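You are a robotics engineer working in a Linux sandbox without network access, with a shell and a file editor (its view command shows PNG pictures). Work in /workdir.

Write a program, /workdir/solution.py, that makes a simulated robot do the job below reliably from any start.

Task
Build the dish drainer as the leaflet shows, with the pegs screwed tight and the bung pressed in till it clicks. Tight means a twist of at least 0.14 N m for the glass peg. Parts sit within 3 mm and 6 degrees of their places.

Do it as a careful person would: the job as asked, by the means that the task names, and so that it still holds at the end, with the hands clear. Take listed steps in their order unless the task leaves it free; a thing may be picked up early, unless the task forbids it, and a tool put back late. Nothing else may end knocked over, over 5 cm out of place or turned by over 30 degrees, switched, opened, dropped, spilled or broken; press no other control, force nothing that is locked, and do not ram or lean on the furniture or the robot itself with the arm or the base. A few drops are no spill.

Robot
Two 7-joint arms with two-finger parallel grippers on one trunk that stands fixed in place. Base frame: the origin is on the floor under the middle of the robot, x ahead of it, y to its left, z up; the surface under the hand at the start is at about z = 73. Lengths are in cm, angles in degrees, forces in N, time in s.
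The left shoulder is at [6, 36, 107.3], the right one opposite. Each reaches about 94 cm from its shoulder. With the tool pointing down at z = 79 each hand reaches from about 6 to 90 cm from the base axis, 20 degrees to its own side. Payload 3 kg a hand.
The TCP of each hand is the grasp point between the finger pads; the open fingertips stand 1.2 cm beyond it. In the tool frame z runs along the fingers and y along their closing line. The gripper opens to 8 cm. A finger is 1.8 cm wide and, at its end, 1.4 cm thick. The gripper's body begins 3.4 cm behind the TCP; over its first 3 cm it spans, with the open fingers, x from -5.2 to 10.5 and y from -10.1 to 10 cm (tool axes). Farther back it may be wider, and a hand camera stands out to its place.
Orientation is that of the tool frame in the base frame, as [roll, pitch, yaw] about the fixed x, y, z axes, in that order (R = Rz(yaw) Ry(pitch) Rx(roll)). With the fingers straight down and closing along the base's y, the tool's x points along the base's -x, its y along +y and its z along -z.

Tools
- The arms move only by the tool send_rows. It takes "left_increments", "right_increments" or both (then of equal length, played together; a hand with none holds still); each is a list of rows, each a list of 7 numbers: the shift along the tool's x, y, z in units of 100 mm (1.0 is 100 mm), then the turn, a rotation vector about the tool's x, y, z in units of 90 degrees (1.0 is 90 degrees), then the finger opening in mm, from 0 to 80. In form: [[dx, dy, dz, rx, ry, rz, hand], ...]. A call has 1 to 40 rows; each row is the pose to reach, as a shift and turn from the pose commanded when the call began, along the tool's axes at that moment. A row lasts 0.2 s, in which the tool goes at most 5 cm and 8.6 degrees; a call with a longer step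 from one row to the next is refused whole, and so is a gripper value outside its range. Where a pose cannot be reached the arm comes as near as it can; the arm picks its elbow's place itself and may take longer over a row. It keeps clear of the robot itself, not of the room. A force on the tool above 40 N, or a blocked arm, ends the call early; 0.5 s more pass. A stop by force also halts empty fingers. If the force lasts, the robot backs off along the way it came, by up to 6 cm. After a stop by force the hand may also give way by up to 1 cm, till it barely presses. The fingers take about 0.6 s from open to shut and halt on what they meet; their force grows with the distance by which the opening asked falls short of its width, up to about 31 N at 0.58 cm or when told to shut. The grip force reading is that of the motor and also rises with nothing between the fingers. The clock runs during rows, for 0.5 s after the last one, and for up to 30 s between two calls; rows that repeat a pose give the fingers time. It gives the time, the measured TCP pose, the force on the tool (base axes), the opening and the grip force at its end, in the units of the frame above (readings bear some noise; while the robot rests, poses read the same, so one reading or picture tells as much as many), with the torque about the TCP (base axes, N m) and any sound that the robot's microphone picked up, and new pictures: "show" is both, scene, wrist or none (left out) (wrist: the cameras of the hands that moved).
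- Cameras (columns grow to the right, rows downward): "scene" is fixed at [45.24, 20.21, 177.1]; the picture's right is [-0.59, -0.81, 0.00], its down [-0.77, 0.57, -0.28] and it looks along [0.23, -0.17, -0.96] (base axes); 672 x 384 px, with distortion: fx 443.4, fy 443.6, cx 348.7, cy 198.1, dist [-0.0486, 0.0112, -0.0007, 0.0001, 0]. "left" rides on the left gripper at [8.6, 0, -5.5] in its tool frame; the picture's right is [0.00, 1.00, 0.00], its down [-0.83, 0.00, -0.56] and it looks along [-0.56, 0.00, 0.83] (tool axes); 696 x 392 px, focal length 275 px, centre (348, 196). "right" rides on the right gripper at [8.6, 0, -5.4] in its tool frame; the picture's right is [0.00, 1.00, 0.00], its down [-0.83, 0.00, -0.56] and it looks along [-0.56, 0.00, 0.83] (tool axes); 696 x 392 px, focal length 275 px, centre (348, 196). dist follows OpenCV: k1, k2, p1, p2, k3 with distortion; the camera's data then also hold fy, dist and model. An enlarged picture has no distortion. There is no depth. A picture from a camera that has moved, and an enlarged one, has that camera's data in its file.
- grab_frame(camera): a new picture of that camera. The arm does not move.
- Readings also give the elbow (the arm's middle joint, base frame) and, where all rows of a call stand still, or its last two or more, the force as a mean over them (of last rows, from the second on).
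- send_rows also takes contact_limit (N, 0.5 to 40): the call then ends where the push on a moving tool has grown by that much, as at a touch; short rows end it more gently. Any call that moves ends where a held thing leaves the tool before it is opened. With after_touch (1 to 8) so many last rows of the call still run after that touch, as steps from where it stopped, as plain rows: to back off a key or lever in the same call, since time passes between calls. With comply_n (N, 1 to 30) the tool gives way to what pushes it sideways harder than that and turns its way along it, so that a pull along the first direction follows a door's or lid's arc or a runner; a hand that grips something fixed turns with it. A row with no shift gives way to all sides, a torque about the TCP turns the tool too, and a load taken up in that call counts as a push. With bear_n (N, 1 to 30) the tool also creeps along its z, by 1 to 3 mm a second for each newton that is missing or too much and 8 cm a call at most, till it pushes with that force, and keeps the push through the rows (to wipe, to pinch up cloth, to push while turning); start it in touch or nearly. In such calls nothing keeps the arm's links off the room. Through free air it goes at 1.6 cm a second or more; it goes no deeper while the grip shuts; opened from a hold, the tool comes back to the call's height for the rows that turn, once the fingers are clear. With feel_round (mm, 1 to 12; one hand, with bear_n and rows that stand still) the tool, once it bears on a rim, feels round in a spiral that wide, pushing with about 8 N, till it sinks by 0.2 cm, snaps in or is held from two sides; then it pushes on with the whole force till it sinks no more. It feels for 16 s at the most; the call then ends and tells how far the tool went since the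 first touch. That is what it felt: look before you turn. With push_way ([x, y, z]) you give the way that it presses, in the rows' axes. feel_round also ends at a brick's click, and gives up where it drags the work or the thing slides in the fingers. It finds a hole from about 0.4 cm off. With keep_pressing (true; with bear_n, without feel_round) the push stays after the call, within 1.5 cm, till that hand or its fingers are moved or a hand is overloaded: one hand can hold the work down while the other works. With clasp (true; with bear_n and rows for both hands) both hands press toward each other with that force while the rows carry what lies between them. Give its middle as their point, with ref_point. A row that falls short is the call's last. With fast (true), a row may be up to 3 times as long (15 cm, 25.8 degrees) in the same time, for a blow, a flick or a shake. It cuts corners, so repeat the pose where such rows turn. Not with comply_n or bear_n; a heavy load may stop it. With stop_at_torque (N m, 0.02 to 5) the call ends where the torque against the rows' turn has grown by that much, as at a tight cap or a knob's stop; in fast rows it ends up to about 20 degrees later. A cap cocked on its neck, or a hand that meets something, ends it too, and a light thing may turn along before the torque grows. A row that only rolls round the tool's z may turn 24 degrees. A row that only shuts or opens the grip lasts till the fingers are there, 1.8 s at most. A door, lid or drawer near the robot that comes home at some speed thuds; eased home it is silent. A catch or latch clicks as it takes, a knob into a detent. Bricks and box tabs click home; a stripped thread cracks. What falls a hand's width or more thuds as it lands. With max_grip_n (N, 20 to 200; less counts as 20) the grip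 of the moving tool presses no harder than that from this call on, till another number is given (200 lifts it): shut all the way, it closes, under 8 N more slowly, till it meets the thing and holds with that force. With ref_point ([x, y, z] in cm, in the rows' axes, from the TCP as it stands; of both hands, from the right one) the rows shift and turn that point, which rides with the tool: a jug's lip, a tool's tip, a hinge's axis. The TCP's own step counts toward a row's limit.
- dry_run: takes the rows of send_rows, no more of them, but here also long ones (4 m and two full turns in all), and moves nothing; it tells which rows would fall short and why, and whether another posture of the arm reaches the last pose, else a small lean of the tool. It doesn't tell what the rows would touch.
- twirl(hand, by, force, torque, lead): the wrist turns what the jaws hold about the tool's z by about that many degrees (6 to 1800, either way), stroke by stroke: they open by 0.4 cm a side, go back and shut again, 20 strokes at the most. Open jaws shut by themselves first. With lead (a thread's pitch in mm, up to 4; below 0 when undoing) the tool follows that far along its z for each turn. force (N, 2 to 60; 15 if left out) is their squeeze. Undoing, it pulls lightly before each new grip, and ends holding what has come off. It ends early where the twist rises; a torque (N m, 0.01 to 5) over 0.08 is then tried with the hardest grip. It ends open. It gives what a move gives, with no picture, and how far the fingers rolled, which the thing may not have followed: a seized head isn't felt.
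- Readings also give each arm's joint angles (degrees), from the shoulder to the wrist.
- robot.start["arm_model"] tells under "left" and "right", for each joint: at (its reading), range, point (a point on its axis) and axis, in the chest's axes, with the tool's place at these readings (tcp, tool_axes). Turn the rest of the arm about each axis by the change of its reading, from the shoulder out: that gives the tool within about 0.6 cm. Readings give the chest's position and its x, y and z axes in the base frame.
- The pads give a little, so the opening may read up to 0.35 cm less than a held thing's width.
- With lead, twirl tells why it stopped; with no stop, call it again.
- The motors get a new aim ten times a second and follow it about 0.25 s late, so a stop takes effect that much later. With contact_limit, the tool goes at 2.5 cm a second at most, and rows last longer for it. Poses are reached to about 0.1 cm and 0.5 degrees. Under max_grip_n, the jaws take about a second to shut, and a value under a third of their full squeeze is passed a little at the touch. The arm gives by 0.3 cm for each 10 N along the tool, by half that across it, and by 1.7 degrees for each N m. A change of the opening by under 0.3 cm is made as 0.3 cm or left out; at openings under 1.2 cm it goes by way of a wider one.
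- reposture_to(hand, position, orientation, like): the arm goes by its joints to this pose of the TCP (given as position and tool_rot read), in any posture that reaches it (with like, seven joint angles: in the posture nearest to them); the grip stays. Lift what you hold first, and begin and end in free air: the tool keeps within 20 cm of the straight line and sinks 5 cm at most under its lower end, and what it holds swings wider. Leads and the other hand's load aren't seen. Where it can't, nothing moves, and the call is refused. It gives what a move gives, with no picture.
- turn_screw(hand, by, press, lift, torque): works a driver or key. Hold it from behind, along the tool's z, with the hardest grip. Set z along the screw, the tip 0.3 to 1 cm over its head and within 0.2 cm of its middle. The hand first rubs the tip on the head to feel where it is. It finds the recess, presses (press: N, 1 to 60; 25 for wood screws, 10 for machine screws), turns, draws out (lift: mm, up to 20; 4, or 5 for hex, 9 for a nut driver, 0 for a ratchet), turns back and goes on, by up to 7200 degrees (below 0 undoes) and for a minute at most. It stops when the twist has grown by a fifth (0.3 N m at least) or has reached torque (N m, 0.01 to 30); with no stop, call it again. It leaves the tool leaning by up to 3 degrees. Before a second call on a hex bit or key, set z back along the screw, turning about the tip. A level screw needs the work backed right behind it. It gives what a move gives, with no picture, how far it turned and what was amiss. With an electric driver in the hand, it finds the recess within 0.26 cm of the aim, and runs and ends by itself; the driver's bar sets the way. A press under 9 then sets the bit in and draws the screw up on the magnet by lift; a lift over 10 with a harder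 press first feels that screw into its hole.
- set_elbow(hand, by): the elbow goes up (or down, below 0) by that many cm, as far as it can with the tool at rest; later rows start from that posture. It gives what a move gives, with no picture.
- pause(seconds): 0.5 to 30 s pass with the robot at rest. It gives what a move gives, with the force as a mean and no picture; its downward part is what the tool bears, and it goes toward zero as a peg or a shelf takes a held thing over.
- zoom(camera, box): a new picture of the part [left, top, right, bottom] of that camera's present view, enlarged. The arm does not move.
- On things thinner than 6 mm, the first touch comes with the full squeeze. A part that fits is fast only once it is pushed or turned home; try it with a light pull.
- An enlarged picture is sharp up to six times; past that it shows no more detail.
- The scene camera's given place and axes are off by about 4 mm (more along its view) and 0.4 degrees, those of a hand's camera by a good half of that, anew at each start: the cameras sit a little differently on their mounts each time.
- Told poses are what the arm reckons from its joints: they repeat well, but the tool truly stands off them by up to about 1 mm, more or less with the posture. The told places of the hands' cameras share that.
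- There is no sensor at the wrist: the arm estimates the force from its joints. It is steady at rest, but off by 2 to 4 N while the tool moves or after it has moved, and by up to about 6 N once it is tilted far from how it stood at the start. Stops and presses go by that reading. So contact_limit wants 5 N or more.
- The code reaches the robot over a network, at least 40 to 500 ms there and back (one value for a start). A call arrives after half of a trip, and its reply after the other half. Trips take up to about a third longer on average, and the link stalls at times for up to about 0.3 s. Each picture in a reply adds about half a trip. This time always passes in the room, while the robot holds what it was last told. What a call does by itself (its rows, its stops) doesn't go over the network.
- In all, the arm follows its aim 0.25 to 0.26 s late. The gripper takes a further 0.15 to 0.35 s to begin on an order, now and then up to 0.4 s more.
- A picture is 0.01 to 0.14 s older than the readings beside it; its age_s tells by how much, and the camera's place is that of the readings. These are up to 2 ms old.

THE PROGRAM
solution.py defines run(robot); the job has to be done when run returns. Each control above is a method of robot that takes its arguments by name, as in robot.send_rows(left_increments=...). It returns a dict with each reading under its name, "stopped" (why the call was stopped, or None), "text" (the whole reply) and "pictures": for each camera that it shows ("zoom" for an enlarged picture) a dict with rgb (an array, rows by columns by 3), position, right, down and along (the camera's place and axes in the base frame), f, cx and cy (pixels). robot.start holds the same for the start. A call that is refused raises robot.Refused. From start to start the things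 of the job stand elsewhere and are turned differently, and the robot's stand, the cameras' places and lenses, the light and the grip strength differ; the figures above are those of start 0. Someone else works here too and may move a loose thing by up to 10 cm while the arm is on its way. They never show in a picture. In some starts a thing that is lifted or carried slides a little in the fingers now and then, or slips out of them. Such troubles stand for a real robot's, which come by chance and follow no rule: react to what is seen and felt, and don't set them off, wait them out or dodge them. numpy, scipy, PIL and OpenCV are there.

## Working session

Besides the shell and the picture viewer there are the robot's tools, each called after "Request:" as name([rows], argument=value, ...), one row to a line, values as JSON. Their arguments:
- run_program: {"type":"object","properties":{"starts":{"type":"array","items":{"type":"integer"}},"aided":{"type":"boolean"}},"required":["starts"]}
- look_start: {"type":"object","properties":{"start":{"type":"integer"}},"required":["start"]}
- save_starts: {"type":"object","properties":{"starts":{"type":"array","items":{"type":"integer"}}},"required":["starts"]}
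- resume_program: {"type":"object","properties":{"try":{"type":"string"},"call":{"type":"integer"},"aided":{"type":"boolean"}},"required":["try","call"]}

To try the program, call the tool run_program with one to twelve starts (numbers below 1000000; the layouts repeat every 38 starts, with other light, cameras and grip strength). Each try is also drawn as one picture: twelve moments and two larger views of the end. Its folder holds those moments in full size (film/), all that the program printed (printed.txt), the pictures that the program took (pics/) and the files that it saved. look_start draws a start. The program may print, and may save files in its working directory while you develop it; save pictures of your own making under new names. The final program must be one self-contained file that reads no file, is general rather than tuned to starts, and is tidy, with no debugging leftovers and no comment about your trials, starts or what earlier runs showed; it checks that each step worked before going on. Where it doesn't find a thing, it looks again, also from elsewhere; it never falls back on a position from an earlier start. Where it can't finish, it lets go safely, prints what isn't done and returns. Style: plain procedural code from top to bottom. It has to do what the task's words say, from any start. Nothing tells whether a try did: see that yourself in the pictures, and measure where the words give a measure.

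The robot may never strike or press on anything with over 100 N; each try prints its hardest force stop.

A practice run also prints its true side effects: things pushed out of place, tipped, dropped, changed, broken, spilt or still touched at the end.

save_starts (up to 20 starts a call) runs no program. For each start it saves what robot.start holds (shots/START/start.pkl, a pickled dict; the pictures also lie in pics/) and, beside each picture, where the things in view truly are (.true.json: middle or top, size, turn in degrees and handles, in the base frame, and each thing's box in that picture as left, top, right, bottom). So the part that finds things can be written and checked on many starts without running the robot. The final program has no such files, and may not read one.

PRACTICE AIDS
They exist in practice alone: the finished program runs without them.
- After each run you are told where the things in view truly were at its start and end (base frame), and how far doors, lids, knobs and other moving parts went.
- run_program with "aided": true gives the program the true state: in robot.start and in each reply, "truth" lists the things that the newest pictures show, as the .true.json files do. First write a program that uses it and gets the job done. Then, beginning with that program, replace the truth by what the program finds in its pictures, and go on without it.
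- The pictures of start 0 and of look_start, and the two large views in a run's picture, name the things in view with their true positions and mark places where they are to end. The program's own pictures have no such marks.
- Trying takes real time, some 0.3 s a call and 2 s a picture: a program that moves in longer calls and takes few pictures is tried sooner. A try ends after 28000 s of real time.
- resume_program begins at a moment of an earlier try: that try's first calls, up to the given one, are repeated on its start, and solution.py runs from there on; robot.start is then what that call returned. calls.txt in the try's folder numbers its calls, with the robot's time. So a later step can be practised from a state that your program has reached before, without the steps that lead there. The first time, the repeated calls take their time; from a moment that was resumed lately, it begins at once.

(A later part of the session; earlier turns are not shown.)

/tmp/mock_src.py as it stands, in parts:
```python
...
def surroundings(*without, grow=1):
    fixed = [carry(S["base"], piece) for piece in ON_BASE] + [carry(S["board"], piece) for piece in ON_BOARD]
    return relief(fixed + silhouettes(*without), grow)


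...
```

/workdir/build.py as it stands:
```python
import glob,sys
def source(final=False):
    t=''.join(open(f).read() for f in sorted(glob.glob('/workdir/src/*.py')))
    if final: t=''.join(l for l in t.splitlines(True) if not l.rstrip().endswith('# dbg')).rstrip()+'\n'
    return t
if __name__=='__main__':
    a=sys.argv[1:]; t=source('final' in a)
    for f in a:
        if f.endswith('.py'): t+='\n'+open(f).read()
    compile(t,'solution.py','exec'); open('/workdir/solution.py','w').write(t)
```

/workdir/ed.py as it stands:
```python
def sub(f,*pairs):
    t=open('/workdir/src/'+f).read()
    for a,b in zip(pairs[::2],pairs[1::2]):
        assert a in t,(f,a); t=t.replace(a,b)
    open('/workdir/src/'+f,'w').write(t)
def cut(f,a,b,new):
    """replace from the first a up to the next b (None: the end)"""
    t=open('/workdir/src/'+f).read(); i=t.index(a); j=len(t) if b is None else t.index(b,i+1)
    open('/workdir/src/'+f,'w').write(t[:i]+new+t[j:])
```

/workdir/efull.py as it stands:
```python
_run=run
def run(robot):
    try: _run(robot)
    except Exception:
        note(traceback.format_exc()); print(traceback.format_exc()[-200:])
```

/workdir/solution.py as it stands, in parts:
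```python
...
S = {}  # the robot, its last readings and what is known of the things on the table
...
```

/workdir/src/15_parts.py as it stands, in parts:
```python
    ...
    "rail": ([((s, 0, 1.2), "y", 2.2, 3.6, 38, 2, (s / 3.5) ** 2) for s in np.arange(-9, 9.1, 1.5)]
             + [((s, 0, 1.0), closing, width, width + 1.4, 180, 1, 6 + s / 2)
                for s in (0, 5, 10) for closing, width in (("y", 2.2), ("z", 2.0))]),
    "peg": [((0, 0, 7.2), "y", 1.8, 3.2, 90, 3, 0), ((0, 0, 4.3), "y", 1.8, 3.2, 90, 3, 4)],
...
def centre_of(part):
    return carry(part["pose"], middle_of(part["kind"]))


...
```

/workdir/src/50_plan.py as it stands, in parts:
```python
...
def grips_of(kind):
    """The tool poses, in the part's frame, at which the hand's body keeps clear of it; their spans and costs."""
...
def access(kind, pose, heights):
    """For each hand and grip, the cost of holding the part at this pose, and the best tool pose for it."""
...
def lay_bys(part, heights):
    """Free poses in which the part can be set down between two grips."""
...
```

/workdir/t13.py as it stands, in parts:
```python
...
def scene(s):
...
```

```bash
cd /workdir; cat > t30.py <<'E'
from t13 import *
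scene(8)
p=[p for p in S['parts'] if p['kind']=='rail' and abs(p['pose'][2,2])<.5][0]
H=surroundings(p); g=grips_of('rail'); print(len(g[0]))
L=[p['pose']]+lay_bys(p,H); print(len(L))
A=[access('rail',P,H) for P in L]; C=np.array([a[0] for a in A])
M=np.array([np.min(c+C,axis=(1,2)) for c in C])
kind=lambda P:'U' if P[2,2]>.7 else 'F' if P[2,2]<-.7 else 'E' if abs(P[2,0])>.7 else 'S'
K=np.array([kind(P) for P in L])
for i,P in enumerate(L):
    lean=np.degrees(np.arccos(-A[i][1][...,2,2]))[np.isfinite(C[i])]
    print(K[i],centre_of({'kind':'rail','pose':P}).round(0),P[:3,0].round(1),len(lean),'%.0f'%(lean.max() if len(lean) else 0),{k:'%.0f'%M[i][K==k].min() for k in 'USFE'})
E
python3 t30.py | cut -c1-150 | head -90
```

```text
691
62
S [ 58. -47.  74.] [ 1.  -0.1  0. ] 2 8 {'U': 'inf', 'S': '6', 'F': 'inf', 'E': 'inf'}
U [ 38. -14.  74.] [1. 0. 0.] 606 37 {'U': '0', 'S': 'inf', 'F': 'inf', 'E': '7'}
U [38.  2. 74.] [1. 0. 0.] 704 37 {'U': '1', 'S': 'inf', 'F': 'inf', 'E': '7'}
U [ 38. -14.  74.] [0.5 0.9 0. ] 525 37 {'U': '0', 'S': 'inf', 'F': 'inf', 'E': '7'}
U [38.  2. 74.] [0.5 0.9 0. ] 696 37 {'U': '0', 'S': 'inf', 'F': 'inf', 'E': '7'}
U [ 46. -14.  74.] [0. 1. 0.] 622 37 {'U': '0', 'S': 'inf', 'F': 'inf', 'E': '7'}
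U [46.  2. 74.] [0. 1. 0.] 635 37 {'U': '1', 'S': 'inf', 'F': 'inf', 'E': '7'}
U [46. -6. 74.] [0. 1. 0.] 674 37 {'U': '0', 'S': 'inf', 'F': 'inf', 'E': '7'}
U [ 46. -22.  74.] [0. 1. 0.] 557 37 {'U': '0', 'S': 'inf', 'F': 'inf', 'E': '8'}
U [46. 10. 74.] [0. 1. 0.] 609 37 {'U': '0', 'S': 'inf', 'F': 'inf', 'E': '7'}
U [ 38. -14.  74.] [0. 1. 0.] 484 37 {'U': '0', 'S': 'inf', 'F': 'inf', 'E': '7'}
U [38.  2. 74.] [0. 1. 0.] 464 37 {'U': '1', 'S': 'inf', 'F': 'inf', 'E': '7'}
U [ 38. -14.  74.] [-0.5  0.9  0. ] 548 37 {'U': '0', 'S': 'inf', 'F': 'inf', 'E': '7'}
U [38.  2. 74.] [-0.5  0.9  0. ] 719 37 {'U': '0', 'S': 'inf', 'F': 'inf', 'E': '7'}
S [ 38. -14.  74.] [1. 0. 0.] 46 8 {'U': 'inf', 'S': '2', 'F': 'inf', 'E': 'inf'}
S [38.  2. 74.] [1. 0. 0.] 44 8 {'U': 'inf', 'S': '3', 'F': 'inf', 'E': 'inf'}
S [ 38. -14.  74.] [0.7 0.7 0. ] 38 8 {'U': 'inf', 'S': '2', 'F': 'inf', 'E': 'inf'}
S [38.  2. 74.] [0.7 0.7 0. ] 51 8 {'U': 'inf', 'S': '3', 'F': 'inf', 'E': 'inf'}
S [ 46. -14.  74.] [0. 1. 0.] 26 8 {'U': 'inf', 'S': '2', 'F': 'inf', 'E': 'inf'}
S [46.  2. 74.] [0. 1. 0.] 29 8 {'U': 'inf', 'S': '3', 'F': 'inf', 'E': 'inf'}
S [ 38. -14.  74.] [-0.7  0.7  0. ] 34 8 {'U': 'inf', 'S': '2', 'F': 'inf', 'E': 'inf'}
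S [38.  2. 74.] [-0.7  0.7  0. ] 49 8 {'U': 'inf', 'S': '3', 'F': 'inf', 'E': 'inf'}
S [ 38. -14.  74.] [-1.  0.  0.] 46 8 {'U': 'inf', 'S': '2', 'F': 'inf', 'E': 'inf'}
S [38.  2. 74.] [-1.  0.  0.] 44 8 {'U': 'inf', 'S': '3', 'F': 'inf', 'E': 'inf'}
S [ 38. -14.  74.] [-0.7 -0.7  0. ] 38 8 {'U': 'inf', 'S': '2', 'F': 'inf', 'E': 'inf'}
S [38.  2. 74.] [-0.7 -0.7  0. ] 51 8 {'U': 'inf', 'S': '3', 'F': 'inf', 'E': 'inf'}
S [ 46. -14.  74.] [-0. -1.  0.] 26 8 {'U': 'inf', 'S': '2', 'F': 'inf', 'E': 'inf'}
S [46.  2. 74.] [-0. -1.  0.] 29 8 {'U': 'inf', 'S': '3', 'F': 'inf', 'E': 'inf'}
S [ 38. -14.  74.] [ 0.7 -0.7  0. ] 34 8 {'U': 'inf', 'S': '2', 'F': 'inf', 'E': 'inf'}
S [38.  2. 74.] [ 0.7 -0.7  0. ] 49 8 {'U': 'inf', 'S': '3', 'F': 'inf', 'E': 'inf'}
F [ 38. -14.  74.] [1. 0. 0.] 8 0 {'U': 'inf', 'S': 'inf', 'F': '3', 'E': 'inf'}
F [38.  2. 74.] [1. 0. 0.] 10 0 {'U': 'inf', 'S': 'inf', 'F': '4', 'E': 'inf'}
F [ 38. -14.  74.] [0.7 0.7 0. ] 8 0 {'U': 'inf', 'S': 'inf', 'F': '3', 'E': 'inf'}
F [38.  2. 74.] [0.7 0.7 0. ] 10 0 {'U': 'inf', 'S': 'inf', 'F': '3', 'E': 'inf'}
F [ 46. -14.  74.] [0. 1. 0.] 8 0 {'U': 'inf', 'S': 'inf', 'F': '3', 'E': 'inf'}
F [46.  2. 74.] [0. 1. 0.] 11 0 {'U': 'inf', 'S': 'inf', 'F': '3', 'E': 'inf'}
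F [ 38. -14.  74.] [-0.7  0.7  0. ] 6 0 {'U': 'inf', 'S': 'inf', 'F': '3', 'E': 'inf'}
F [38.  2. 74.] [-0.7  0.7  0. ] 10 0 {'U': 'inf', 'S': 'inf', 'F': '3', 'E': 'inf'}
F [ 38. -14.  74.] [-1.  0.  0.] 8 0 {'U': 'inf', 'S': 'inf', 'F': '3', 'E': 'inf'}
F [38.  2. 74.] [-1.  0.  0.] 10 0 {'U': 'inf', 'S': 'inf', 'F': '4', 'E': 'inf'}
F [ 38. -14.  74.] [-0.7 -0.7  0. ] 8 0 {'U': 'inf', 'S': 'inf', 'F': '3', 'E': 'inf'}
F [38.  2. 74.] [-0.7 -0.7  0. ] 10 0 {'U': 'inf', 'S': 'inf', 'F': '3', 'E': 'inf'}
F [ 46. -14.  74.] [-0. -1.  0.] 8 0 {'U': 'inf', 'S': 'inf', 'F': '3', 'E': 'inf'}
F [46.  2. 74.] [-0. -1.  0.] 11 0 {'U': 'inf', 'S': 'inf', 'F': '3', 'E': 'inf'}
F [ 38. -14.  74.] [ 0.7 -0.7  0. ] 6 0 {'U': 'inf', 'S': 'inf', 'F': '3', 'E': 'inf'}
F [38.  2. 74.] [ 0.7 -0.7  0. ] 10 0 {'U': 'inf', 'S': 'inf', 'F': '3', 'E': 'inf'}
E [ 46. -14.  84.] [0. 0. 1.] 118 60 {'U': '10', 'S': 'inf', 'F': 'inf', 'E': '0'}
E [46.  2. 84.] [0. 0. 1.] 108 60 {'U': 'inf', 'S': 'inf', 'F': 'inf', 'E': '0'}
E [ 46. -14.  84.] [0. 0. 1.] 130 60 {'U': '9', 'S': 'inf', 'F': 'inf', 'E': '0'}
E [46.  2. 84.] [0. 0. 1.] 140 60 {'U': '10', 'S': 'inf', 'F': 'inf', 'E': '0'}
E [ 46. -14.  84.] [0. 0. 1.] 93 60 {'U': 'inf', 'S': 'inf', 'F': 'inf', 'E': '0'}
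E [46.  2. 84.] [0. 0. 1.] 144 60 {'U': '8', 'S': 'inf', 'F': 'inf', 'E': '0'}
E [ 46. -14.  84.] [-0.  0.  1.] 175 60 {'U': '8', 'S': 'inf', 'F': 'inf', 'E': '0'}
E [46.  2. 84.] [-0.  0.  1.] 262 60 {'U': '7', 'S': 'inf', 'F': 'inf', 'E': '0'}
E [ 46. -14.  84.] [-0.  0.  1.] 168 60 {'U': '7', 'S': 'inf', 'F': 'inf', 'E': '0'}
E [46.  2. 84.] [-0.  0.  1.] 252 60 {'U': '7', 'S': 'inf', 'F': 'inf', 'E': '0'}
E [ 46. -14.  84.] [-0. -0.  1.] 253 60 {'U': '7', 'S': 'inf', 'F': 'inf', 'E': '0'}
E [46.  2. 84.] [-0. -0.  1.] 218 60 {'U': '7', 'S': 'inf', 'F': 'inf', 'E': '0'}
E [ 46. -14.  84.] [-0. -0.  1.] 124 60 {'U': '9', 'S': 'inf', 'F': 'inf', 'E': '0'}
E [46.  2. 84.] [-0. -0.  1.] 154 60 {'U': '8', 'S': 'inf', 'F': 'inf', 'E': '0'}
E [ 46. -14.  84.] [ 0. -0.  1.] 131 60 {'U': '10', 'S': 'inf', 'F': 'inf', 'E': '0'}
E [46.  2. 84.] [ 0. -0.  1.] 142 60 {'U': '10', 'S': 'inf', 'F': 'inf', 'E': '0'}
```

```bash
cd /workdir; python3 - <<'E'
from ed import *
sub('15_parts.py','''180, 1, 6 + s / 2)
                for s in (0, 5, 10) for''','''180, 3, 6 + s / 2)
                for s in (0, 10) for''')
E
python3 t30.py | cut -c1-150 | grep -E "^(S|F)" | head -24;  python3 t13.py 8
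```

```text
S [ 58. -47.  74.] [ 1.  -0.1  0. ] 12 23 {'U': 'inf', 'S': '1', 'F': 'inf', 'E': 'inf'}
S [ 38. -14.  74.] [1. 0. 0.] 199 52 {'U': 'inf', 'S': '0', 'F': 'inf', 'E': '7'}
S [38.  2. 74.] [1. 0. 0.] 208 38 {'U': 'inf', 'S': '1', 'F': 'inf', 'E': '7'}
S [ 38. -14.  74.] [0.7 0.7 0. ] 187 52 {'U': 'inf', 'S': '1', 'F': 'inf', 'E': '6'}
S [38.  2. 74.] [0.7 0.7 0. ] 215 52 {'U': 'inf', 'S': '0', 'F': 'inf', 'E': '6'}
S [ 46. -14.  74.] [0. 1. 0.] 162 52 {'U': 'inf', 'S': '0', 'F': 'inf', 'E': '7'}
S [46.  2. 74.] [0. 1. 0.] 176 52 {'U': 'inf', 'S': '1', 'F': 'inf', 'E': '7'}
S [ 38. -14.  74.] [-0.7  0.7  0. ] 182 52 {'U': 'inf', 'S': '0', 'F': 'inf', 'E': '6'}
S [38.  2. 74.] [-0.7  0.7  0. ] 212 52 {'U': 'inf', 'S': '0', 'F': 'inf', 'E': '6'}
S [ 38. -14.  74.] [-1.  0.  0.] 199 52 {'U': 'inf', 'S': '0', 'F': 'inf', 'E': '7'}
S [38.  2. 74.] [-1.  0.  0.] 210 38 {'U': 'inf', 'S': '1', 'F': 'inf', 'E': '7'}
S [ 38. -14.  74.] [-0.7 -0.7  0. ] 186 52 {'U': 'inf', 'S': '1', 'F': 'inf', 'E': '6'}
S [38.  2. 74.] [-0.7 -0.7  0. ] 214 52 {'U': 'inf', 'S': '0', 'F': 'inf', 'E': '6'}
S [ 46. -14.  74.] [-0. -1.  0.] 162 52 {'U': 'inf', 'S': '0', 'F': 'inf', 'E': '7'}
S [46.  2. 74.] [-0. -1.  0.] 176 52 {'U': 'inf', 'S': '1', 'F': 'inf', 'E': '7'}
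S [ 38. -14.  74.] [ 0.7 -0.7  0. ] 183 52 {'U': 'inf', 'S': '0', 'F': 'inf', 'E': '6'}
S [38.  2. 74.] [ 0.7 -0.7  0. ] 213 52 {'U': 'inf', 'S': '0', 'F': 'inf', 'E': '6'}
F [ 38. -14.  74.] [1. 0. 0.] 108 52 {'U': 'inf', 'S': 'inf', 'F': '0', 'E': '7'}
F [38.  2. 74.] [1. 0. 0.] 124 38 {'U': 'inf', 'S': 'inf', 'F': '1', 'E': '7'}
F [ 38. -14.  74.] [0.7 0.7 0. ] 116 52 {'U': 'inf', 'S': 'inf', 'F': '1', 'E': '6'}
F [38.  2. 74.] [0.7 0.7 0. ] 127 52 {'U': 'inf', 'S': 'inf', 'F': '0', 'E': '6'}
F [ 46. -14.  74.] [0. 1. 0.] 110 52 {'U': 'inf', 'S': 'inf', 'F': '0', 'E': '7'}
F [46.  2. 74.] [0. 1. 0.] 118 52 {'U': 'inf', 'S': 'inf', 'F': '1', 'E': '7'}
F [ 38. -14.  74.] [-0.7  0.7  0. ] 102 52 {'U': 'inf', 'S': 'inf', 'F': '0', 'E': '7'}
8 [66.5 -6.5] 40s rai:r[5.1 y-0/0>y90/0 s0.0] ; rai:r[54.0 y-3/15>y45/15 s9.8] r[36.1 y45/30>y-180/60 s-0.3] r[17.5 y90/60>y90/30 s-3.1] ; peg:r[4.9 y-0/0>y15/0 s0.0] ; peg:r[6.4 y-0/0>y30/0 s0.0] ; peg:r[4.1 y-0/0>y15/0 s0.0] ; peg:r[4.1 y-0/0>y45/0 s0.0] ; hoo:l[5.5 y-0/0>y-0/0 s0.0] ; hoo:l[5.4 y-0/0>y-0/0 s0.0] ; hoo:l[4.3 y-0/0>y-0/0 s0.0] ; hoo:l[4.3 y-0/0>y-0/0 s0.0] ; hoo:l[4.2 y-0/0>y-0/0 s0.0] ; bun:r[25.2 y126/15>y-0/15 s-0.0] r[16.7 y90/53>y135/38 s-0.2] ; hol:r[5.7 y114/8>y-0/8 s0.0] ; div:r[5.0 y-0/0>y-0/0 s0.0] 
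```

```bash
cd /workdir; (python3 mock.py 8 efull.py; grep -E "leg|STEP|Trace|Error|MOCK" /tmp/mock/log.txt | cut -c1-170| head -12); python3 build.py efull.py
```

```text
The dish drainer is built.
sim 627 s, calls 308, cpu 60 s strained rows: 0
36.4 #40 leg rail right 5.1 True [ 67.5 -27.7  75.5   0.   -0.    0.    0. ] [72.  -3.  77.1  0.  -0.   0.  90. ]
62.4 #56 STEP 0 rail
62.4 #56 leg rail right 54.0 False [ 47.86 -46.59  75.02   0.79  14.98  -0.    -3.  ] [ 31.6   -5.4   75.02 -10.61  10.61   0.    45.  ]
81.5 #68 leg rail right 36.1 False [ 38.84   1.84  74.92 -21.21  21.21   0.    45.  ] [ 46.32   1.5   84.97   0.    60.    -0.   180.  ]
99.1 #80 leg rail right 17.5 True [ 45.5    2.22  87.8  -60.     0.     0.    90.  ] [61.   -6.3  77.32 30.   -0.    0.   90.  ]
124.9 #95 STEP 1 rail
124.9 #95 leg peg right 4.0 True [ 73.4 -40.   81.5   0.   -0.    0.   -0. ] [ 72.  -13.3  85.5   0.   -0.    0.   15. ]
192.2 #109 STEP 2 peg
192.2 #109 leg peg right 6.2 True [ 67.6 -40.   81.5   0.   -0.    0.    0. ] [72.   7.3 85.5  0.  -0.   0.  30. ]
261.1 #123 STEP 3 peg
261.1 #123 leg peg right 4.2 True [ 61.8 -40.   81.5   0.   -0.    0.   -0. ] [ 61.  -13.3  85.5   0.   -0.    0.   15. ]
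328.4 #137 STEP 4 peg
```

Request:
run_program(starts=[0,2,3,4,5,8,9,10,12,13,15,18])

```text
start 0: the program ran to its end; ended at 1020 s after 375 calls; force stops 0; side effects: none; picture: runs/013_start0/film.png
truly, at the start (base frame, cm): beech rail middle [72.5, -22.7, 75.0], turned 0.0 degrees; beech rail middle [80.1, -30.2, 75.0], turned 5.0 degrees; plate hoop middle [79.5, 32.9, 78.8], turned -90.0 degrees; plate hoop middle [79.5, 29.7, 78.8], turned -90.0 degrees; plate hoop middle [79.5, 26.5, 78.8], turned -90.0 degrees; plate hoop middle [79.5, 23.3, 78.8], turned -90.0 degrees; plate hoop middle [79.5, 20.1, 78.8], turned -90.0 degrees; cutlery holder middle [61.3, 32.1, 78.5], turned -29.0 degrees; cutlery divider middle [64.2, 21.3, 79.2], turned -90.0 degrees; glass peg middle [61.0, -35.0, 78.3], turned 90.0 degrees; glass peg middle [66.8, -35.0, 78.3], turned 90.0 degrees; glass peg middle [72.6, -35.0, 78.3], turned 90.0 degrees; glass peg middle [78.4, -35.0, 78.3], turned 90.0 degrees; drain bung middle [75.4, -38.7, 75.1], turned 101.0 degrees; drainer base middle [71.5, -1.5, 76.2], turned -90.0 degrees; grey parts board middle [72.5, -1.5, 74.8], turned -90.0 degrees
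truly, at the end (base frame, cm): beech rail middle [77.0, 2.3, 76.6], turned 90.0 degrees; beech rail middle [66.0, 2.4, 76.6], turned 90.0 degrees; plate hoop middle [71.5, -4.3, 80.6], turned -90.0 degrees; plate hoop middle [71.5, -1.2, 80.6], turned -90.0 degrees; plate hoop middle [71.5, 2.3, 80.6], turned -90.0 degrees; plate hoop middle [71.5, 5.9, 80.6], turned -90.0 degrees; plate hoop middle [71.5, 8.4, 80.6], turned -90.0 degrees; cutlery holder middle [74.3, -13.2, 79.1], turned -89.0 degrees; cutlery divider middle [74.2, -13.1, 80.2], turned -89.0 degrees; glass peg middle [77.0, 12.6, 81.9], turned 133.0 degrees; glass peg middle [77.0, -8.0, 81.9], turned 91.0 degrees; glass peg middle [66.0, -8.0, 81.9], turned 105.0 degrees; glass peg middle [66.0, 12.6, 81.9], turned 113.0 degrees; drain bung middle [65.7, -13.4, 75.9], turned 50.0 degrees; palm brush middle [68.0, 72.5, 77.4], turned 90.0 degrees
Not finished: a hoop still leans. Still to fit: nothing.

start 2: the program ran to its end; ended at 1406 s after 485 calls; force stops 0; side effects: none; picture: runs/013_start2/film.png
truly, at the start (base frame, cm): beech rail middle [77.5, -17.7, 75.0], turned 0.0 degrees; beech rail middle [77.5, -23.5, 75.0], turned 0.0 degrees; plate hoop middle [84.5, 37.9, 78.8], turned -90.0 degrees; plate hoop middle [84.5, 34.7, 78.8], turned -90.0 degrees; plate hoop middle [84.5, 31.5, 78.8], turned -90.0 degrees; plate hoop middle [84.5, 28.3, 78.8], turned -90.0 degrees; plate hoop middle [84.5, 25.1, 78.8], turned -90.0 degrees; cutlery holder middle [70.2, 38.6, 78.5], turned 152.0 degrees; cutlery divider middle [69.2, 26.3, 79.2], turned -90.0 degrees; glass peg middle [66.0, -30.0, 78.3], turned 90.0 degrees; glass peg middle [71.8, -30.0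, 78.3], turned 90.0 degrees; glass peg middle [77.6, -30.0, 78.3], turned 90.0 degrees; glass peg middle [83.4, -30.0, 78.3], turned 90.0 degrees; drain bung middle [92.0, -30.6, 75.1], turned -76.0 degrees; bottle pump middle [65.0, 77.0, 79.6], turned 0.0 degrees
truly, at the end (base frame, cm): beech rail middle [77.9, 7.3, 76.6], turned 90.0 degrees; beech rail middle [67.0, 7.3, 76.6], turned 90.0 degrees; plate hoop middle [72.5, 0.9, 80.6], turned -90.0 degrees; plate hoop middle [72.4, 3.9, 80.6], turned -90.0 degrees; plate hoop middle [72.5, 6.9, 80.6], turned -90.0 degrees; plate hoop middle [72.4, 10.1, 80.6], turned -90.0 degrees; plate hoop middle [72.4, 13.7, 80.6], turned -90.0 degrees; cutlery holder middle [75.3, -8.2, 79.1], turned 90.0 degrees; cutlery divider middle [75.3, -8.2, 80.2], turned 90.0 degrees; glass peg middle [77.9, 17.6, 81.9], turned 123.0 degrees; glass peg middle [67.0, -3.1, 81.9], turned 102.0 degrees; glass peg middle [78.0, -3.0, 81.9], turned 105.0 degrees; glass peg middle [66.9, 17.5, 81.9], turned 133.0 degrees; drain bung middle [66.7, -8.5, 75.9], turned 36.0 degrees; bottle pump middle [65.0, 77.0, 79.6], turned 0.0 degrees
Not finished: a hoop still leans. Still to fit: nothing.

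start 3: the program ran to its end; ended at 666 s after 348 calls; force stops 2, the hardest at 40 N; side effects: none; picture: runs/013_start3/film.png
truly, at the start (base frame, cm): beech rail middle [67.5, -12.7, 75.0], turned 0.0 degrees; beech rail middle [67.5, -18.5, 75.0], turned 0.0 degrees; plate hoop middle [74.5, 42.9, 78.8], turned -90.0 degrees; plate hoop middle [74.5, 39.7, 78.8], turned -90.0 degrees; plate hoop middle [74.5, 36.5, 78.8], turned -90.0 degrees; plate hoop middle [74.5, 33.3, 78.8], turned -90.0 degrees; plate hoop middle [74.5, 30.1, 78.8], turned -90.0 degrees; cutlery holder middle [61.9, 41.6, 78.5], turned 1.0 degrees; cutlery divider middle [59.2, 31.3, 79.2], turned -90.0 degrees; glass peg middle [56.0, -25.0, 78.3], turned 90.0 degrees; glass peg middle [61.8, -25.0, 78.3], turned 90.0 degrees; glass peg middle [67.6, -25.0, 78.3], turned 90.0 degrees; glass peg middle [73.4, -25.0, 78.3], turned 90.0 degrees; drain bung middle [77.4, -23.6, 75.1], turned 1.0 degrees; grey parts board middle [67.5, 8.5, 74.8], turned -90.0 degrees; drainer base middle [66.5, 8.5, 76.2], turned -90.0 degrees
truly, at the end (base frame, cm): beech rail middle [72.3, 11.8, 76.6], turned -90.0 degrees; beech rail middle [61.2, 11.7, 76.6], turned 91.0 degrees; plate hoop middle [74.5, 42.9, 78.8], turned -90.0 degrees; plate hoop middle [74.5, 39.7, 78.8], turned -90.0 degrees; plate hoop middle [74.5, 36.5, 78.8], turned -90.0 degrees; plate hoop middle [74.5, 33.3, 78.8], turned -90.0 degrees; plate hoop middle [74.5, 30.1, 78.8], turned -90.0 degrees; cutlery holder middle [61.9, 41.6, 78.5], turned 1.0 degrees; cutlery divider middle [59.2, 31.3, 79.2], turned -90.0 degrees; glass peg middle [56.0, -25.0, 78.3], turned 90.0 degrees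; glass peg middle [61.8, -25.0, 78.3], turned 90.0 degrees; glass peg middle [72.3, 1.5, 81.9], turned 90.0 degrees; glass peg middle [73.4, -25.0, 78.3], turned 90.0 degrees; drain bung middle [77.4, -23.6, 75.1], turned 1.0 degrees
Not finished: the next peg could not be found or fitted. Still to fit: peg, peg, peg, hoop, hoop, hoop, hoop, hoop, bung, holder, divider.

start 4: the program ran to its end; ended at 1082 s after 404 calls; force stops 1, the hardest at 40 N; side effects: none; picture: runs/013_start4/film.png
truly, at the start (base frame, cm): beech rail middle [67.5, -17.7, 75.0], turned 0.0 degrees; beech rail middle [80.8, -25.2, 75.0], turned 178.0 degrees; plate hoop middle [74.5, 37.9, 78.8], turned -90.0 degrees; plate hoop middle [74.5, 34.7, 78.8], turned -90.0 degrees; plate hoop middle [74.5, 31.5, 78.8], turned -90.0 degrees; plate hoop middle [74.5, 28.3, 78.8], turned -90.0 degrees; plate hoop middle [74.5, 25.1, 78.8], turned -90.0 degrees; cutlery holder middle [50.2, 42.0, 78.1], turned -43.0 degrees; cutlery divider middle [59.2, 26.3, 79.2], turned -90.0 degrees; glass peg middle [56.0, -30.0, 78.3], turned 90.0 degrees; glass peg middle [61.8, -30.0, 78.3], turned 90.0 degrees; glass peg middle [67.6, -30.0, 78.3], turned 90.0 degrees; glass peg middle [73.4, -30.0, 78.3], turned 90.0 degrees; drain bung middle [83.7, -35.8, 74.1], turned -137.0 degrees; grey parts board middle [67.5, 3.5, 74.8], turned -90.0 degrees; drainer base middle [66.5, 3.5, 76.2], turned -90.0 degrees
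truly, at the end (base frame, cm): beech rail middle [61.0, 7.2, 76.6], turned 89.0 degrees; beech rail middle [72.0, 7.1, 76.6], turned -91.0 degrees; plate hoop middle [66.4, 4.0, 80.6], turned -91.0 degrees; plate hoop middle [66.5, 0.8, 80.6], turned -91.0 degrees; plate hoop middle [66.5, 7.5, 80.6], turned -91.0 degrees; plate hoop middle [66.5, 10.0, 80.6], turned -91.0 degrees; plate hoop middle [66.6, 13.6, 80.6], turned -91.0 degrees; cutlery holder middle [69.0, -8.3, 79.1], turned 89.0 degrees; cutlery divider middle [69.0, -8.3, 80.2], turned -91.0 degrees; glass peg middle [61.2, 17.5, 81.9], turned 107.0 degrees; glass peg middle [60.8, -3.1, 81.9], turned 92.0 degrees; glass peg middle [72.2, 17.4, 81.9], turned 136.0 degrees; glass peg middle [71.8, -3.2, 81.9], turned 93.0 degrees; drain bung middle [60.4, -8.5, 76.0], turned -168.0 degrees
Not finished: a hoop still leans. Still to fit: nothing.

start 5: the program ran to its end; ended at 960 s after 330 calls; force stops 0; side effects: none; picture: runs/013_start5/film.png
truly, at the start (base frame, cm): beech rail middle [67.5, -27.7, 75.0], turned 0.0 degrees; beech rail middle [67.5, -33.5, 75.0], turned 0.0 degrees; plate hoop middle [74.5, 27.9, 78.8], turned -90.0 degrees; plate hoop middle [74.5, 24.7, 78.8], turned -90.0 degrees; plate hoop middle [74.5, 21.5, 78.8], turned -90.0 degrees; plate hoop middle [74.5, 18.3, 78.8], turned -90.0 degrees; plate hoop middle [74.5, 15.1, 78.8], turned -90.0 degrees; cutlery holder middle [62.4, 32.8, 78.3], turned 155.0 degrees; cutlery divider middle [59.2, 16.3, 79.2], turned -90.0 degrees; glass peg middle [56.0, -40.0, 78.3], turned 90.0 degrees; glass peg middle [61.8, -40.0, 78.3], turned 90.0 degrees; glass peg middle [67.6, -40.0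, 78.3], turned 90.0 degrees; glass peg middle [73.4, -40.0, 78.3], turned 90.0 degrees; drain bung middle [83.4, -39.9, 74.2], turned 109.0 degrees; bottle pump middle [55.1, 67.0, 79.6], turned 0.0 degrees; palm brush middle [63.0, 67.5, 77.4], turned 90.0 degrees
truly, at the end (base frame, cm): beech rail middle [71.7, -3.7, 76.6], turned 89.0 degrees; beech rail middle [60.7, -3.6, 76.6], turned 90.0 degrees; plate hoop middle [66.2, -9.7, 80.6], turned -91.0 degrees; plate hoop middle [66.2, -6.8, 80.6], turned -91.0 degrees; plate hoop middle [66.2, -3.6, 80.6], turned -91.0 degrees; plate hoop middle [66.3, -0.4, 80.6], turned -90.0 degrees; plate hoop middle [66.3, 2.8, 80.6], turned -90.0 degrees; cutlery holder middle [69.0, -19.1, 79.1], turned 90.0 degrees; cutlery divider middle [68.9, -19.2, 80.2], turned -90.0 degrees; glass peg middle [60.8, 6.7, 81.9], turned 130.0 degrees; glass peg middle [60.6, -13.9, 81.9], turned 97.0 degrees; glass peg middle [71.8, 6.7, 81.9], turned 101.0 degrees; glass peg middle [71.6, -13.9, 81.9], turned -30.0 degrees; drain bung middle [60.3, -19.3, 75.9], turned -77.0 degrees; bottle pump middle [55.1, 67.0, 79.6], turned 0.0 degrees; palm brush middle [63.0, 67.5, 77.4], turned 90.0 degrees
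Not finished: a hoop still leans. Still to fit: nothing.

start 8: the program ran to its end; ended at 1470 s after 595 calls; force stops 0; side effects: none; picture: runs/013_start8/film.png
truly, at the start (base frame, cm): beech rail middle [67.5, -27.7, 75.0], turned 0.0 degrees; beech rail middle [57.6, -47.1, 74.1], turned -3.0 degrees; plate hoop middle [74.5, 27.9, 78.8], turned -90.0 degrees; plate hoop middle [74.5, 24.7, 78.8], turned -90.0 degrees; plate hoop middle [74.5, 21.5, 78.8], turned -90.0 degrees; plate hoop middle [74.5, 18.3, 78.8], turned -90.0 degrees; plate hoop middle [74.5, 15.1, 78.8], turned -90.0 degrees; cutlery holder middle [53.0, 26.7, 78.5], turned -156.0 degrees; cutlery divider middle [59.2, 16.3, 79.2], turned -90.0 degrees; glass peg middle [56.0, -40.0, 78.3], turned 90.0 degrees; glass peg middle [61.8, -40.0, 78.3], turned 90.0 degrees; glass peg middle [67.6, -40.0, 78.3], turned 90.0 degrees; glass peg middle [73.4, -40.0, 78.3], turned 90.0 degrees; drain bung middle [84.1, -46.6, 74.2], turned -144.0 degrees; grey parts board middle [67.5, -6.5, 74.8], turned -90.0 degrees; drainer base middle [66.5, -6.5, 76.2], turned -90.0 degrees
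truly, at the end (base frame, cm): beech rail middle [73.0, -2.8, 76.6], turned 88.0 degrees; beech rail middle [62.0, -2.4, 76.6], turned -92.0 degrees; plate hoop middle [67.2, -9.3, 80.6], turned -92.0 degrees; plate hoop middle [67.3, -6.1, 80.6], turned -92.0 degrees; plate hoop middle [67.4, -2.9, 80.6], turned -92.0 degrees; plate hoop middle [67.5, 0.3, 80.6], turned -92.0 degrees; plate hoop middle [67.7, 3.9, 80.6], turned -92.0 degrees; cutlery holder middle [53.0, 26.7, 78.5], turned -156.0 degrees; cutlery divider middle [59.2, 16.3, 79.2], turned -90.0 degrees; glass peg middle [62.3, 7.9, 81.9], turned 128.0 degrees; glass peg middle [61.7, -12.7, 81.9], turned 104.0 degrees; glass peg middle [73.3, 7.5, 81.9], turned 109.0 degrees; glass peg middle [72.7, -13.0, 81.9], turned 91.0 degrees; drain bung middle [61.2, -18.1, 75.9], turned 56.0 degrees; bottle pump middle [55.1, 67.0, 79.6], turned 0.0 degrees; palm brush middle [63.0, 67.5, 77.4], turned 90.0 degrees
Not finished: the next holder could not be found or fitted. Still to fit: holder, divider.

start 9: the program ran to its end; ended at 257 s after 136 calls; force stops 0; side effects: none; picture: runs/013_start9/film.png
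truly, at the start (base frame, cm): beech rail middle [77.5, -12.7, 75.0], turned 0.0 degrees; beech rail middle [77.5, -18.5, 75.0], turned 0.0 degrees; plate hoop middle [84.5, 42.9, 78.8], turned -90.0 degrees; plate hoop middle [84.5, 39.7, 78.8], turned -90.0 degrees; plate hoop middle [84.5, 36.5, 78.8], turned -90.0 degrees; plate hoop middle [84.5, 33.3, 78.8], turned -90.0 degrees; plate hoop middle [84.5, 30.1, 78.8], turned -90.0 degrees; cutlery holder middle [65.0, 45.5, 78.5], turned 10.0 degrees; cutlery divider middle [69.2, 31.3, 79.2], turned -90.0 degrees; glass peg middle [66.0, -25.0, 78.3], turned 90.0 degrees; glass peg middle [71.8, -25.0, 78.3], turned 90.0 degrees; glass peg middle [77.6, -25.0, 78.3], turned 90.0 degrees; glass peg middle [83.4, -25.0, 78.3], turned 90.0 degrees; drain bung middle [64.5, -29.1, 75.1], turned -125.0 degrees; drainer base middle [76.5, 8.5, 76.2], turned -90.0 degrees; grey parts board middle [77.5, 8.5, 74.8], turned -90.0 degrees
truly, at the end (base frame, cm): beech rail middle [78.2, 11.9, 76.6], turned 90.0 degrees; beech rail middle [67.1, 11.9, 76.6], turned 90.0 degrees; plate hoop middle [84.5, 42.9, 78.8], turned -90.0 degrees; plate hoop middle [84.5, 39.7, 78.8], turned -90.0 degrees; plate hoop middle [84.5, 36.5, 78.8], turned -90.0 degrees; plate hoop middle [84.5, 33.3, 78.8], turned -90.0 degrees; plate hoop middle [84.5, 30.1, 78.8], turned -90.0 degrees; cutlery holder middle [65.0, 45.5, 78.5], turned 10.0 degrees; cutlery divider middle [69.2, 31.3, 79.2], turned -90.0 degrees; glass peg middle [66.0, -25.0, 78.3], turned 90.0 degrees; glass peg middle [56.5, 8.7, 77.3], turned 125.0 degrees; glass peg middle [55.7, 16.6, 77.3], turned 120.0 degrees; glass peg middle [83.4, -25.0, 78.3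], turned 90.0 degrees; drain bung middle [56.5, -7.4, 74.1], turned 3.0 degrees; bottle pump middle [65.0, 82.0, 79.6], turned 0.0 degrees
Not finished: the next peg could not be found or fitted. Still to fit: peg, peg, peg, peg, hoop, hoop, hoop, hoop, hoop, bung, holder, divider.

start 10: the program ran to its end; ended at 1030 s after 381 calls; force stops 0; side effects: none; picture: runs/013_start10/film.png
truly, at the start (base frame, cm): beech rail middle [70.9, -23.2, 75.0], turned -177.0 degrees; beech rail middle [73.6, -29.2, 75.0], turned -173.0 degrees; plate hoop middle [74.5, 32.9, 78.8], turned -90.0 degrees; plate hoop middle [74.5, 29.7, 78.8], turned -90.0 degrees; plate hoop middle [74.5, 26.5, 78.8], turned -90.0 degrees; plate hoop middle [74.5, 23.3, 78.8], turned -90.0 degrees; plate hoop middle [74.5, 20.1, 78.8], turned -90.0 degrees; cutlery holder middle [55.4, 31.6, 78.5], turned -172.0 degrees; cutlery divider middle [59.2, 21.3, 79.2], turned -90.0 degrees; glass peg middle [56.0, -35.0, 78.3], turned 90.0 degrees; glass peg middle [61.8, -35.0, 78.3], turned 90.0 degrees; glass peg middle [67.6, -35.0, 78.3], turned 90.0 degrees; glass peg middle [73.4, -35.0, 78.3], turned 90.0 degrees; drain bung middle [79.3, -35.0, 75.2], turned 90.0 degrees; bottle pump middle [55.1, 72.0, 79.6], turned 0.0 degrees; palm brush middle [63.0, 72.5, 77.4], turned 90.0 degrees
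truly, at the end (base frame, cm): beech rail middle [71.9, 1.7, 76.6], turned -91.0 degrees; beech rail middle [60.9, 1.9, 76.6], turned -91.0 degrees; plate hoop middle [66.4, -4.6, 80.6], turned -91.0 degrees; plate hoop middle [66.4, -1.5, 80.6], turned -91.0 degrees; plate hoop middle [66.4, 1.4, 80.6], turned -91.0 degrees; plate hoop middle [66.5, 5.0, 80.6], turned -91.0 degrees; plate hoop middle [66.5, 8.2, 80.6], turned -91.0 degrees; cutlery holder middle [69.1, -13.8, 79.1], turned 89.0 degrees; cutlery divider middle [69.0, -13.8, 80.2], turned -91.0 degrees; glass peg middle [72.0, 12.0, 81.9], turned 126.0 degrees; glass peg middle [61.0, 12.1, 81.9], turned 119.0 degrees; glass peg middle [71.8, -8.6, 81.9], turned 107.0 degrees; glass peg middle [60.8, -8.5, 81.9], turned 91.0 degrees; drain bung middle [60.4, -13.9, 75.9], turned 37.0 degrees; bottle pump middle [55.1, 72.0, 79.6], turned 0.0 degrees; palm brush middle [63.0, 72.5, 77.4], turned 90.0 degrees
Not finished: a hoop still leans. Still to fit: nothing.

start 12: the program ran to its end; ended at 298 s after 137 calls; force stops 0; side effects: none; picture: runs/013_start12/film.png
truly, at the start (base frame, cm): beech rail middle [77.5, -12.7, 75.0], turned 0.0 degrees; beech rail middle [87.7, -18.6, 75.0], turned 2.0 degrees; plate hoop middle [84.5, 42.9, 78.8], turned -90.0 degrees; plate hoop middle [84.5, 39.7, 78.8], turned -90.0 degrees; plate hoop middle [84.5, 36.5, 78.8], turned -90.0 degrees; plate hoop middle [84.5, 33.3, 78.8], turned -90.0 degrees; plate hoop middle [84.5, 30.1, 78.8], turned -90.0 degrees; cutlery holder middle [71.3, 42.2, 78.5], turned -108.0 degrees; cutlery divider middle [69.2, 31.3, 79.2], turned -90.0 degrees; glass peg middle [66.0,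 -25.0, 78.3], turned 90.0 degrees; glass peg middle [71.8, -25.0, 78.3], turned 90.0 degrees; glass peg middle [77.6, -25.0, 78.3], turned 90.0 degrees; glass peg middle [83.4, -25.0, 78.3], turned 90.0 degrees; drain bung middle [90.8, -29.1, 75.1], turned -104.0 degrees; drainer base middle [76.5, 8.5, 76.2], turned -90.0 degrees; grey parts board middle [77.5, 8.5, 74.8], turned -90.0 degrees
truly, at the end (base frame, cm): beech rail middle [78.1, 12.2, 76.6], turned 90.0 degrees; beech rail middle [67.1, 12.1, 76.6], turned 90.0 degrees; plate hoop middle [84.5, 42.9, 78.8], turned -90.0 degrees; plate hoop middle [84.5, 39.7, 78.8], turned -90.0 degrees; plate hoop middle [84.5, 36.5, 78.8], turned -90.0 degrees; plate hoop middle [84.5, 33.3, 78.8], turned -90.0 degrees; plate hoop middle [84.5, 30.1, 78.8], turned -90.0 degrees; cutlery holder middle [71.3, 42.2, 78.5], turned -108.0 degrees; cutlery divider middle [69.2, 31.3, 79.2], turned -90.0 degrees; glass peg middle [48.5, 16.6, 77.3], turned 130.0 degrees; glass peg middle [71.8, -25.0, 78.3], turned 90.0 degrees; glass peg middle [56.5, 8.6, 77.3], turned 120.0 degrees; glass peg middle [55.5, 16.6, 77.3], turned 119.0 degrees; drain bung middle [90.8, -29.1, 75.1], turned -104.0 degrees
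Not finished: the next peg could not be found or fitted. Still to fit: peg, peg, peg, peg, hoop, hoop, hoop, hoop, hoop, bung, holder, divider.

start 13: the program ran to its end; ended at 176 s after 88 calls; force stops 0; side effects: none; picture: runs/013_start13/film.png
truly, at the start (base frame, cm): beech rail middle [62.1, -18.3, 75.0], turned -175.0 degrees; beech rail middle [67.5, -23.5, 75.0], turned 0.0 degrees; plate hoop middle [74.5, 37.9, 78.8], turned -90.0 degrees; plate hoop middle [74.5, 34.7, 78.8], turned -90.0 degrees; plate hoop middle [74.5, 31.5, 78.8], turned -90.0 degrees; plate hoop middle [74.5, 28.3, 78.8], turned -90.0 degrees; plate hoop middle [74.5, 25.1, 78.8], turned -90.0 degrees; cutlery holder middle [54.7, 34.6, 78.5], turned 75.0 degrees; cutlery divider middle [59.2, 26.3, 79.2], turned -90.0 degrees; glass peg middle [56.0, -30.0, 78.3], turned 90.0 degrees; glass peg middle [61.8, -30.0, 78.3], turned 90.0 degrees; glass peg middle [67.6, -30.0, 78.3], turned 90.0 degrees; glass peg middle [73.4, -30.0, 78.3], turned 90.0 degrees; drain bung middle [81.6, -38.3, 74.1], turned 100.0 degrees; grey parts board middle [67.5, 3.5, 74.8], turned -90.0 degrees; drainer base middle [66.5, 3.5, 76.2], turned -90.0 degrees
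truly, at the end (base frame, cm): beech rail middle [71.9, 7.2, 76.6], turned 90.0 degrees; beech rail middle [37.5, -2.7, 74.0], turned -149.0 degrees; plate hoop middle [74.5, 37.9, 78.8], turned -90.0 degrees; plate hoop middle [74.5, 34.7, 78.8], turned -90.0 degrees; plate hoop middle [74.5, 31.5, 78.8], turned -90.0 degrees; plate hoop middle [74.5, 28.3, 78.8], turned -90.0 degrees; plate hoop middle [74.5, 25.1, 78.8], turned -90.0 degrees; cutlery holder middle [54.7, 34.6, 78.5], turned 75.0 degrees; cutlery divider middle [59.2, 26.3, 79.2], turned -90.0 degrees; glass peg middle [56.0, -30.0, 78.3], turned 90.0 degrees; glass peg middle [61.8, -30.0, 78.3], turned 90.0 degrees; glass peg middle [67.6, -30.0, 78.3], turned 90.0 degrees; glass peg middle [73.4, -30.0, 78.3], turned 90.0 degrees; drain bung middle [81.6, -38.3, 74.1], turned 100.0 degrees; bottle pump middle [55.1, 77.0, 79.6], turned 0.0 degrees; drainer base middle [66.4, 3.7, 76.2], turned -90.0 degrees
Not finished: a move was refused: row 4 steps farther than a row can; nothing moved. Still to fit: rail, peg, peg, peg, peg, hoop, hoop, hoop, hoop, hoop, bung, holder, divider.

start 15: the program ran to its end; ended at 1886 s after 684 calls; force stops 0; side effects: none; picture: runs/013_start15/film.png
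truly, at the start (base frame, cm): beech rail middle [77.5, -27.7, 75.0], turned 0.0 degrees; beech rail middle [77.5, -33.5, 75.0], turned 0.0 degrees; plate hoop middle [84.5, 27.9, 78.8], turned -90.0 degrees; plate hoop middle [84.5, 24.7, 78.8], turned -90.0 degrees; plate hoop middle [84.5, 21.5, 78.8], turned -90.0 degrees; plate hoop middle [84.5, 18.3, 78.8], turned -90.0 degrees; plate hoop middle [84.5, 15.1, 78.8], turned -90.0 degrees; cutlery holder middle [61.1, 30.0, 78.3], turned -159.0 degrees; cutlery divider middle [69.2, 16.3, 79.2], turned -90.0 degrees; glass peg middle [66.0, -40.0, 78.3], turned 90.0 degrees; glass peg middle [71.8, -40.0, 78.3], turned 90.0 degrees; glass peg middle [77.6, -40.0, 78.3], turned 90.0 degrees; glass peg middle [83.4, -40.0, 78.3], turned 90.0 degrees; drain bung middle [78.0, -47.0, 74.2], turned 1.0 degrees; bottle pump middle [65.1, 67.0, 79.6], turned 0.0 degrees; palm brush middle [73.0, 67.5, 77.4], turned 90.0 degrees
truly, at the end (base frame, cm): beech rail middle [79.2, -3.6, 76.6], turned 87.0 degrees; beech rail middle [68.2, -3.0, 76.6], turned 87.0 degrees; plate hoop middle [73.3, -9.6, 80.6], turned -93.0 degrees; plate hoop middle [73.5, -6.4, 80.6], turned -93.0 degrees; plate hoop middle [73.7, -2.9, 80.6], turned -93.0 degrees; plate hoop middle [73.9, 0.2, 80.6], turned -93.0 degrees; plate hoop middle [74.0, 3.2, 80.6], turned -93.0 degrees; cutlery holder middle [75.6, -18.8, 79.1], turned -93.0 degrees; cutlery divider middle [75.6, -18.8, 80.2], turned -93.0 degrees; glass peg middle [79.7, 6.7, 81.9], turned 142.0 degrees; glass peg middle [67.6, -13.3, 81.9], turned 98.0 degrees; glass peg middle [78.6, -13.9, 81.9], turned 99.0 degrees; glass peg middle [68.8, 7.3, 81.9], turned 97.0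 degrees; drain bung middle [67.1, -18.7, 75.9], turned 25.0 degrees; bottle pump middle [65.1, 67.0, 79.6], turned 0.0 degrees
Not finished: a hoop still leans. Still to fit: nothing.

start 18: the program ran to its end; ended at 1362 s after 505 calls; force stops 4, the hardest at 40 N; side effects: none; picture: runs/013_start18/film.png
truly, at the start (base frame, cm): beech rail middle [67.5, -27.7, 75.0], turned 0.0 degrees; beech rail middle [67.5, -33.5, 75.0], turned 0.0 degrees; plate hoop middle [74.5, 27.9, 78.8], turned -90.0 degrees; plate hoop middle [74.5, 24.7, 78.8], turned -90.0 degrees; plate hoop middle [74.5, 21.5, 78.8], turned -90.0 degrees; plate hoop middle [74.5, 18.3, 78.8], turned -90.0 degrees; plate hoop middle [74.5, 15.1, 78.8], turned -90.0 degrees; cutlery holder middle [55.3, 26.0, 78.5], turned -113.0 degrees; cutlery divider middle [59.2, 16.3, 79.2], turned -90.0 degrees; glass peg middle [56.0, -40.0, 78.3], turned 90.0 degrees; glass peg middle [61.8, -40.0, 78.3], turned 90.0 degrees; glass peg middle [67.6, -40.0, 78.3], turned 90.0 degrees; glass peg middle [73.4, -40.0, 78.3], turned 90.0 degrees; drain bung middle [74.6, -47.0, 74.2], turned 0.0 degrees; grey parts board middle [67.5, -6.5, 74.8], turned -90.0 degrees; drainer base middle [66.5, -6.5, 76.2], turned -90.0 degrees
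truly, at the end (base frame, cm): beech rail middle [72.0, -3.1, 76.6], turned 90.0 degrees; beech rail middle [61.1, -3.2, 76.6], turned 90.0 degrees; plate hoop middle [66.6, -9.9, 80.6], turned -90.0 degrees; plate hoop middle [66.6, -6.3, 80.6], turned -90.0 degrees; plate hoop middle [66.5, -3.1, 80.6], turned -90.0 degrees; plate hoop middle [66.5, 0.1, 80.6], turned -90.0 degrees; plate hoop middle [66.5, 3.3, 80.6], turned -90.0 degrees; cutlery holder middle [55.3, 26.0, 78.5], turned -114.0 degrees; cutlery divider middle [59.2, 16.3, 79.2], turned -90.0 degrees; glass peg middle [61.0, 7.2, 81.9], turned 128.0 degrees; glass peg middle [61.1, -13.4, 81.9], turned 103.0 degrees; glass peg middle [72.1, -13.4, 81.9], turned 90.0 degrees; glass peg middle [72.0, 7.2, 81.9], turned 117.0 degrees; drain bung middle [60.8, -18.8, 75.9], turned 153.0 degrees
Not finished: the next holder could not be found or fitted. Still to fit: holder, divider.
```

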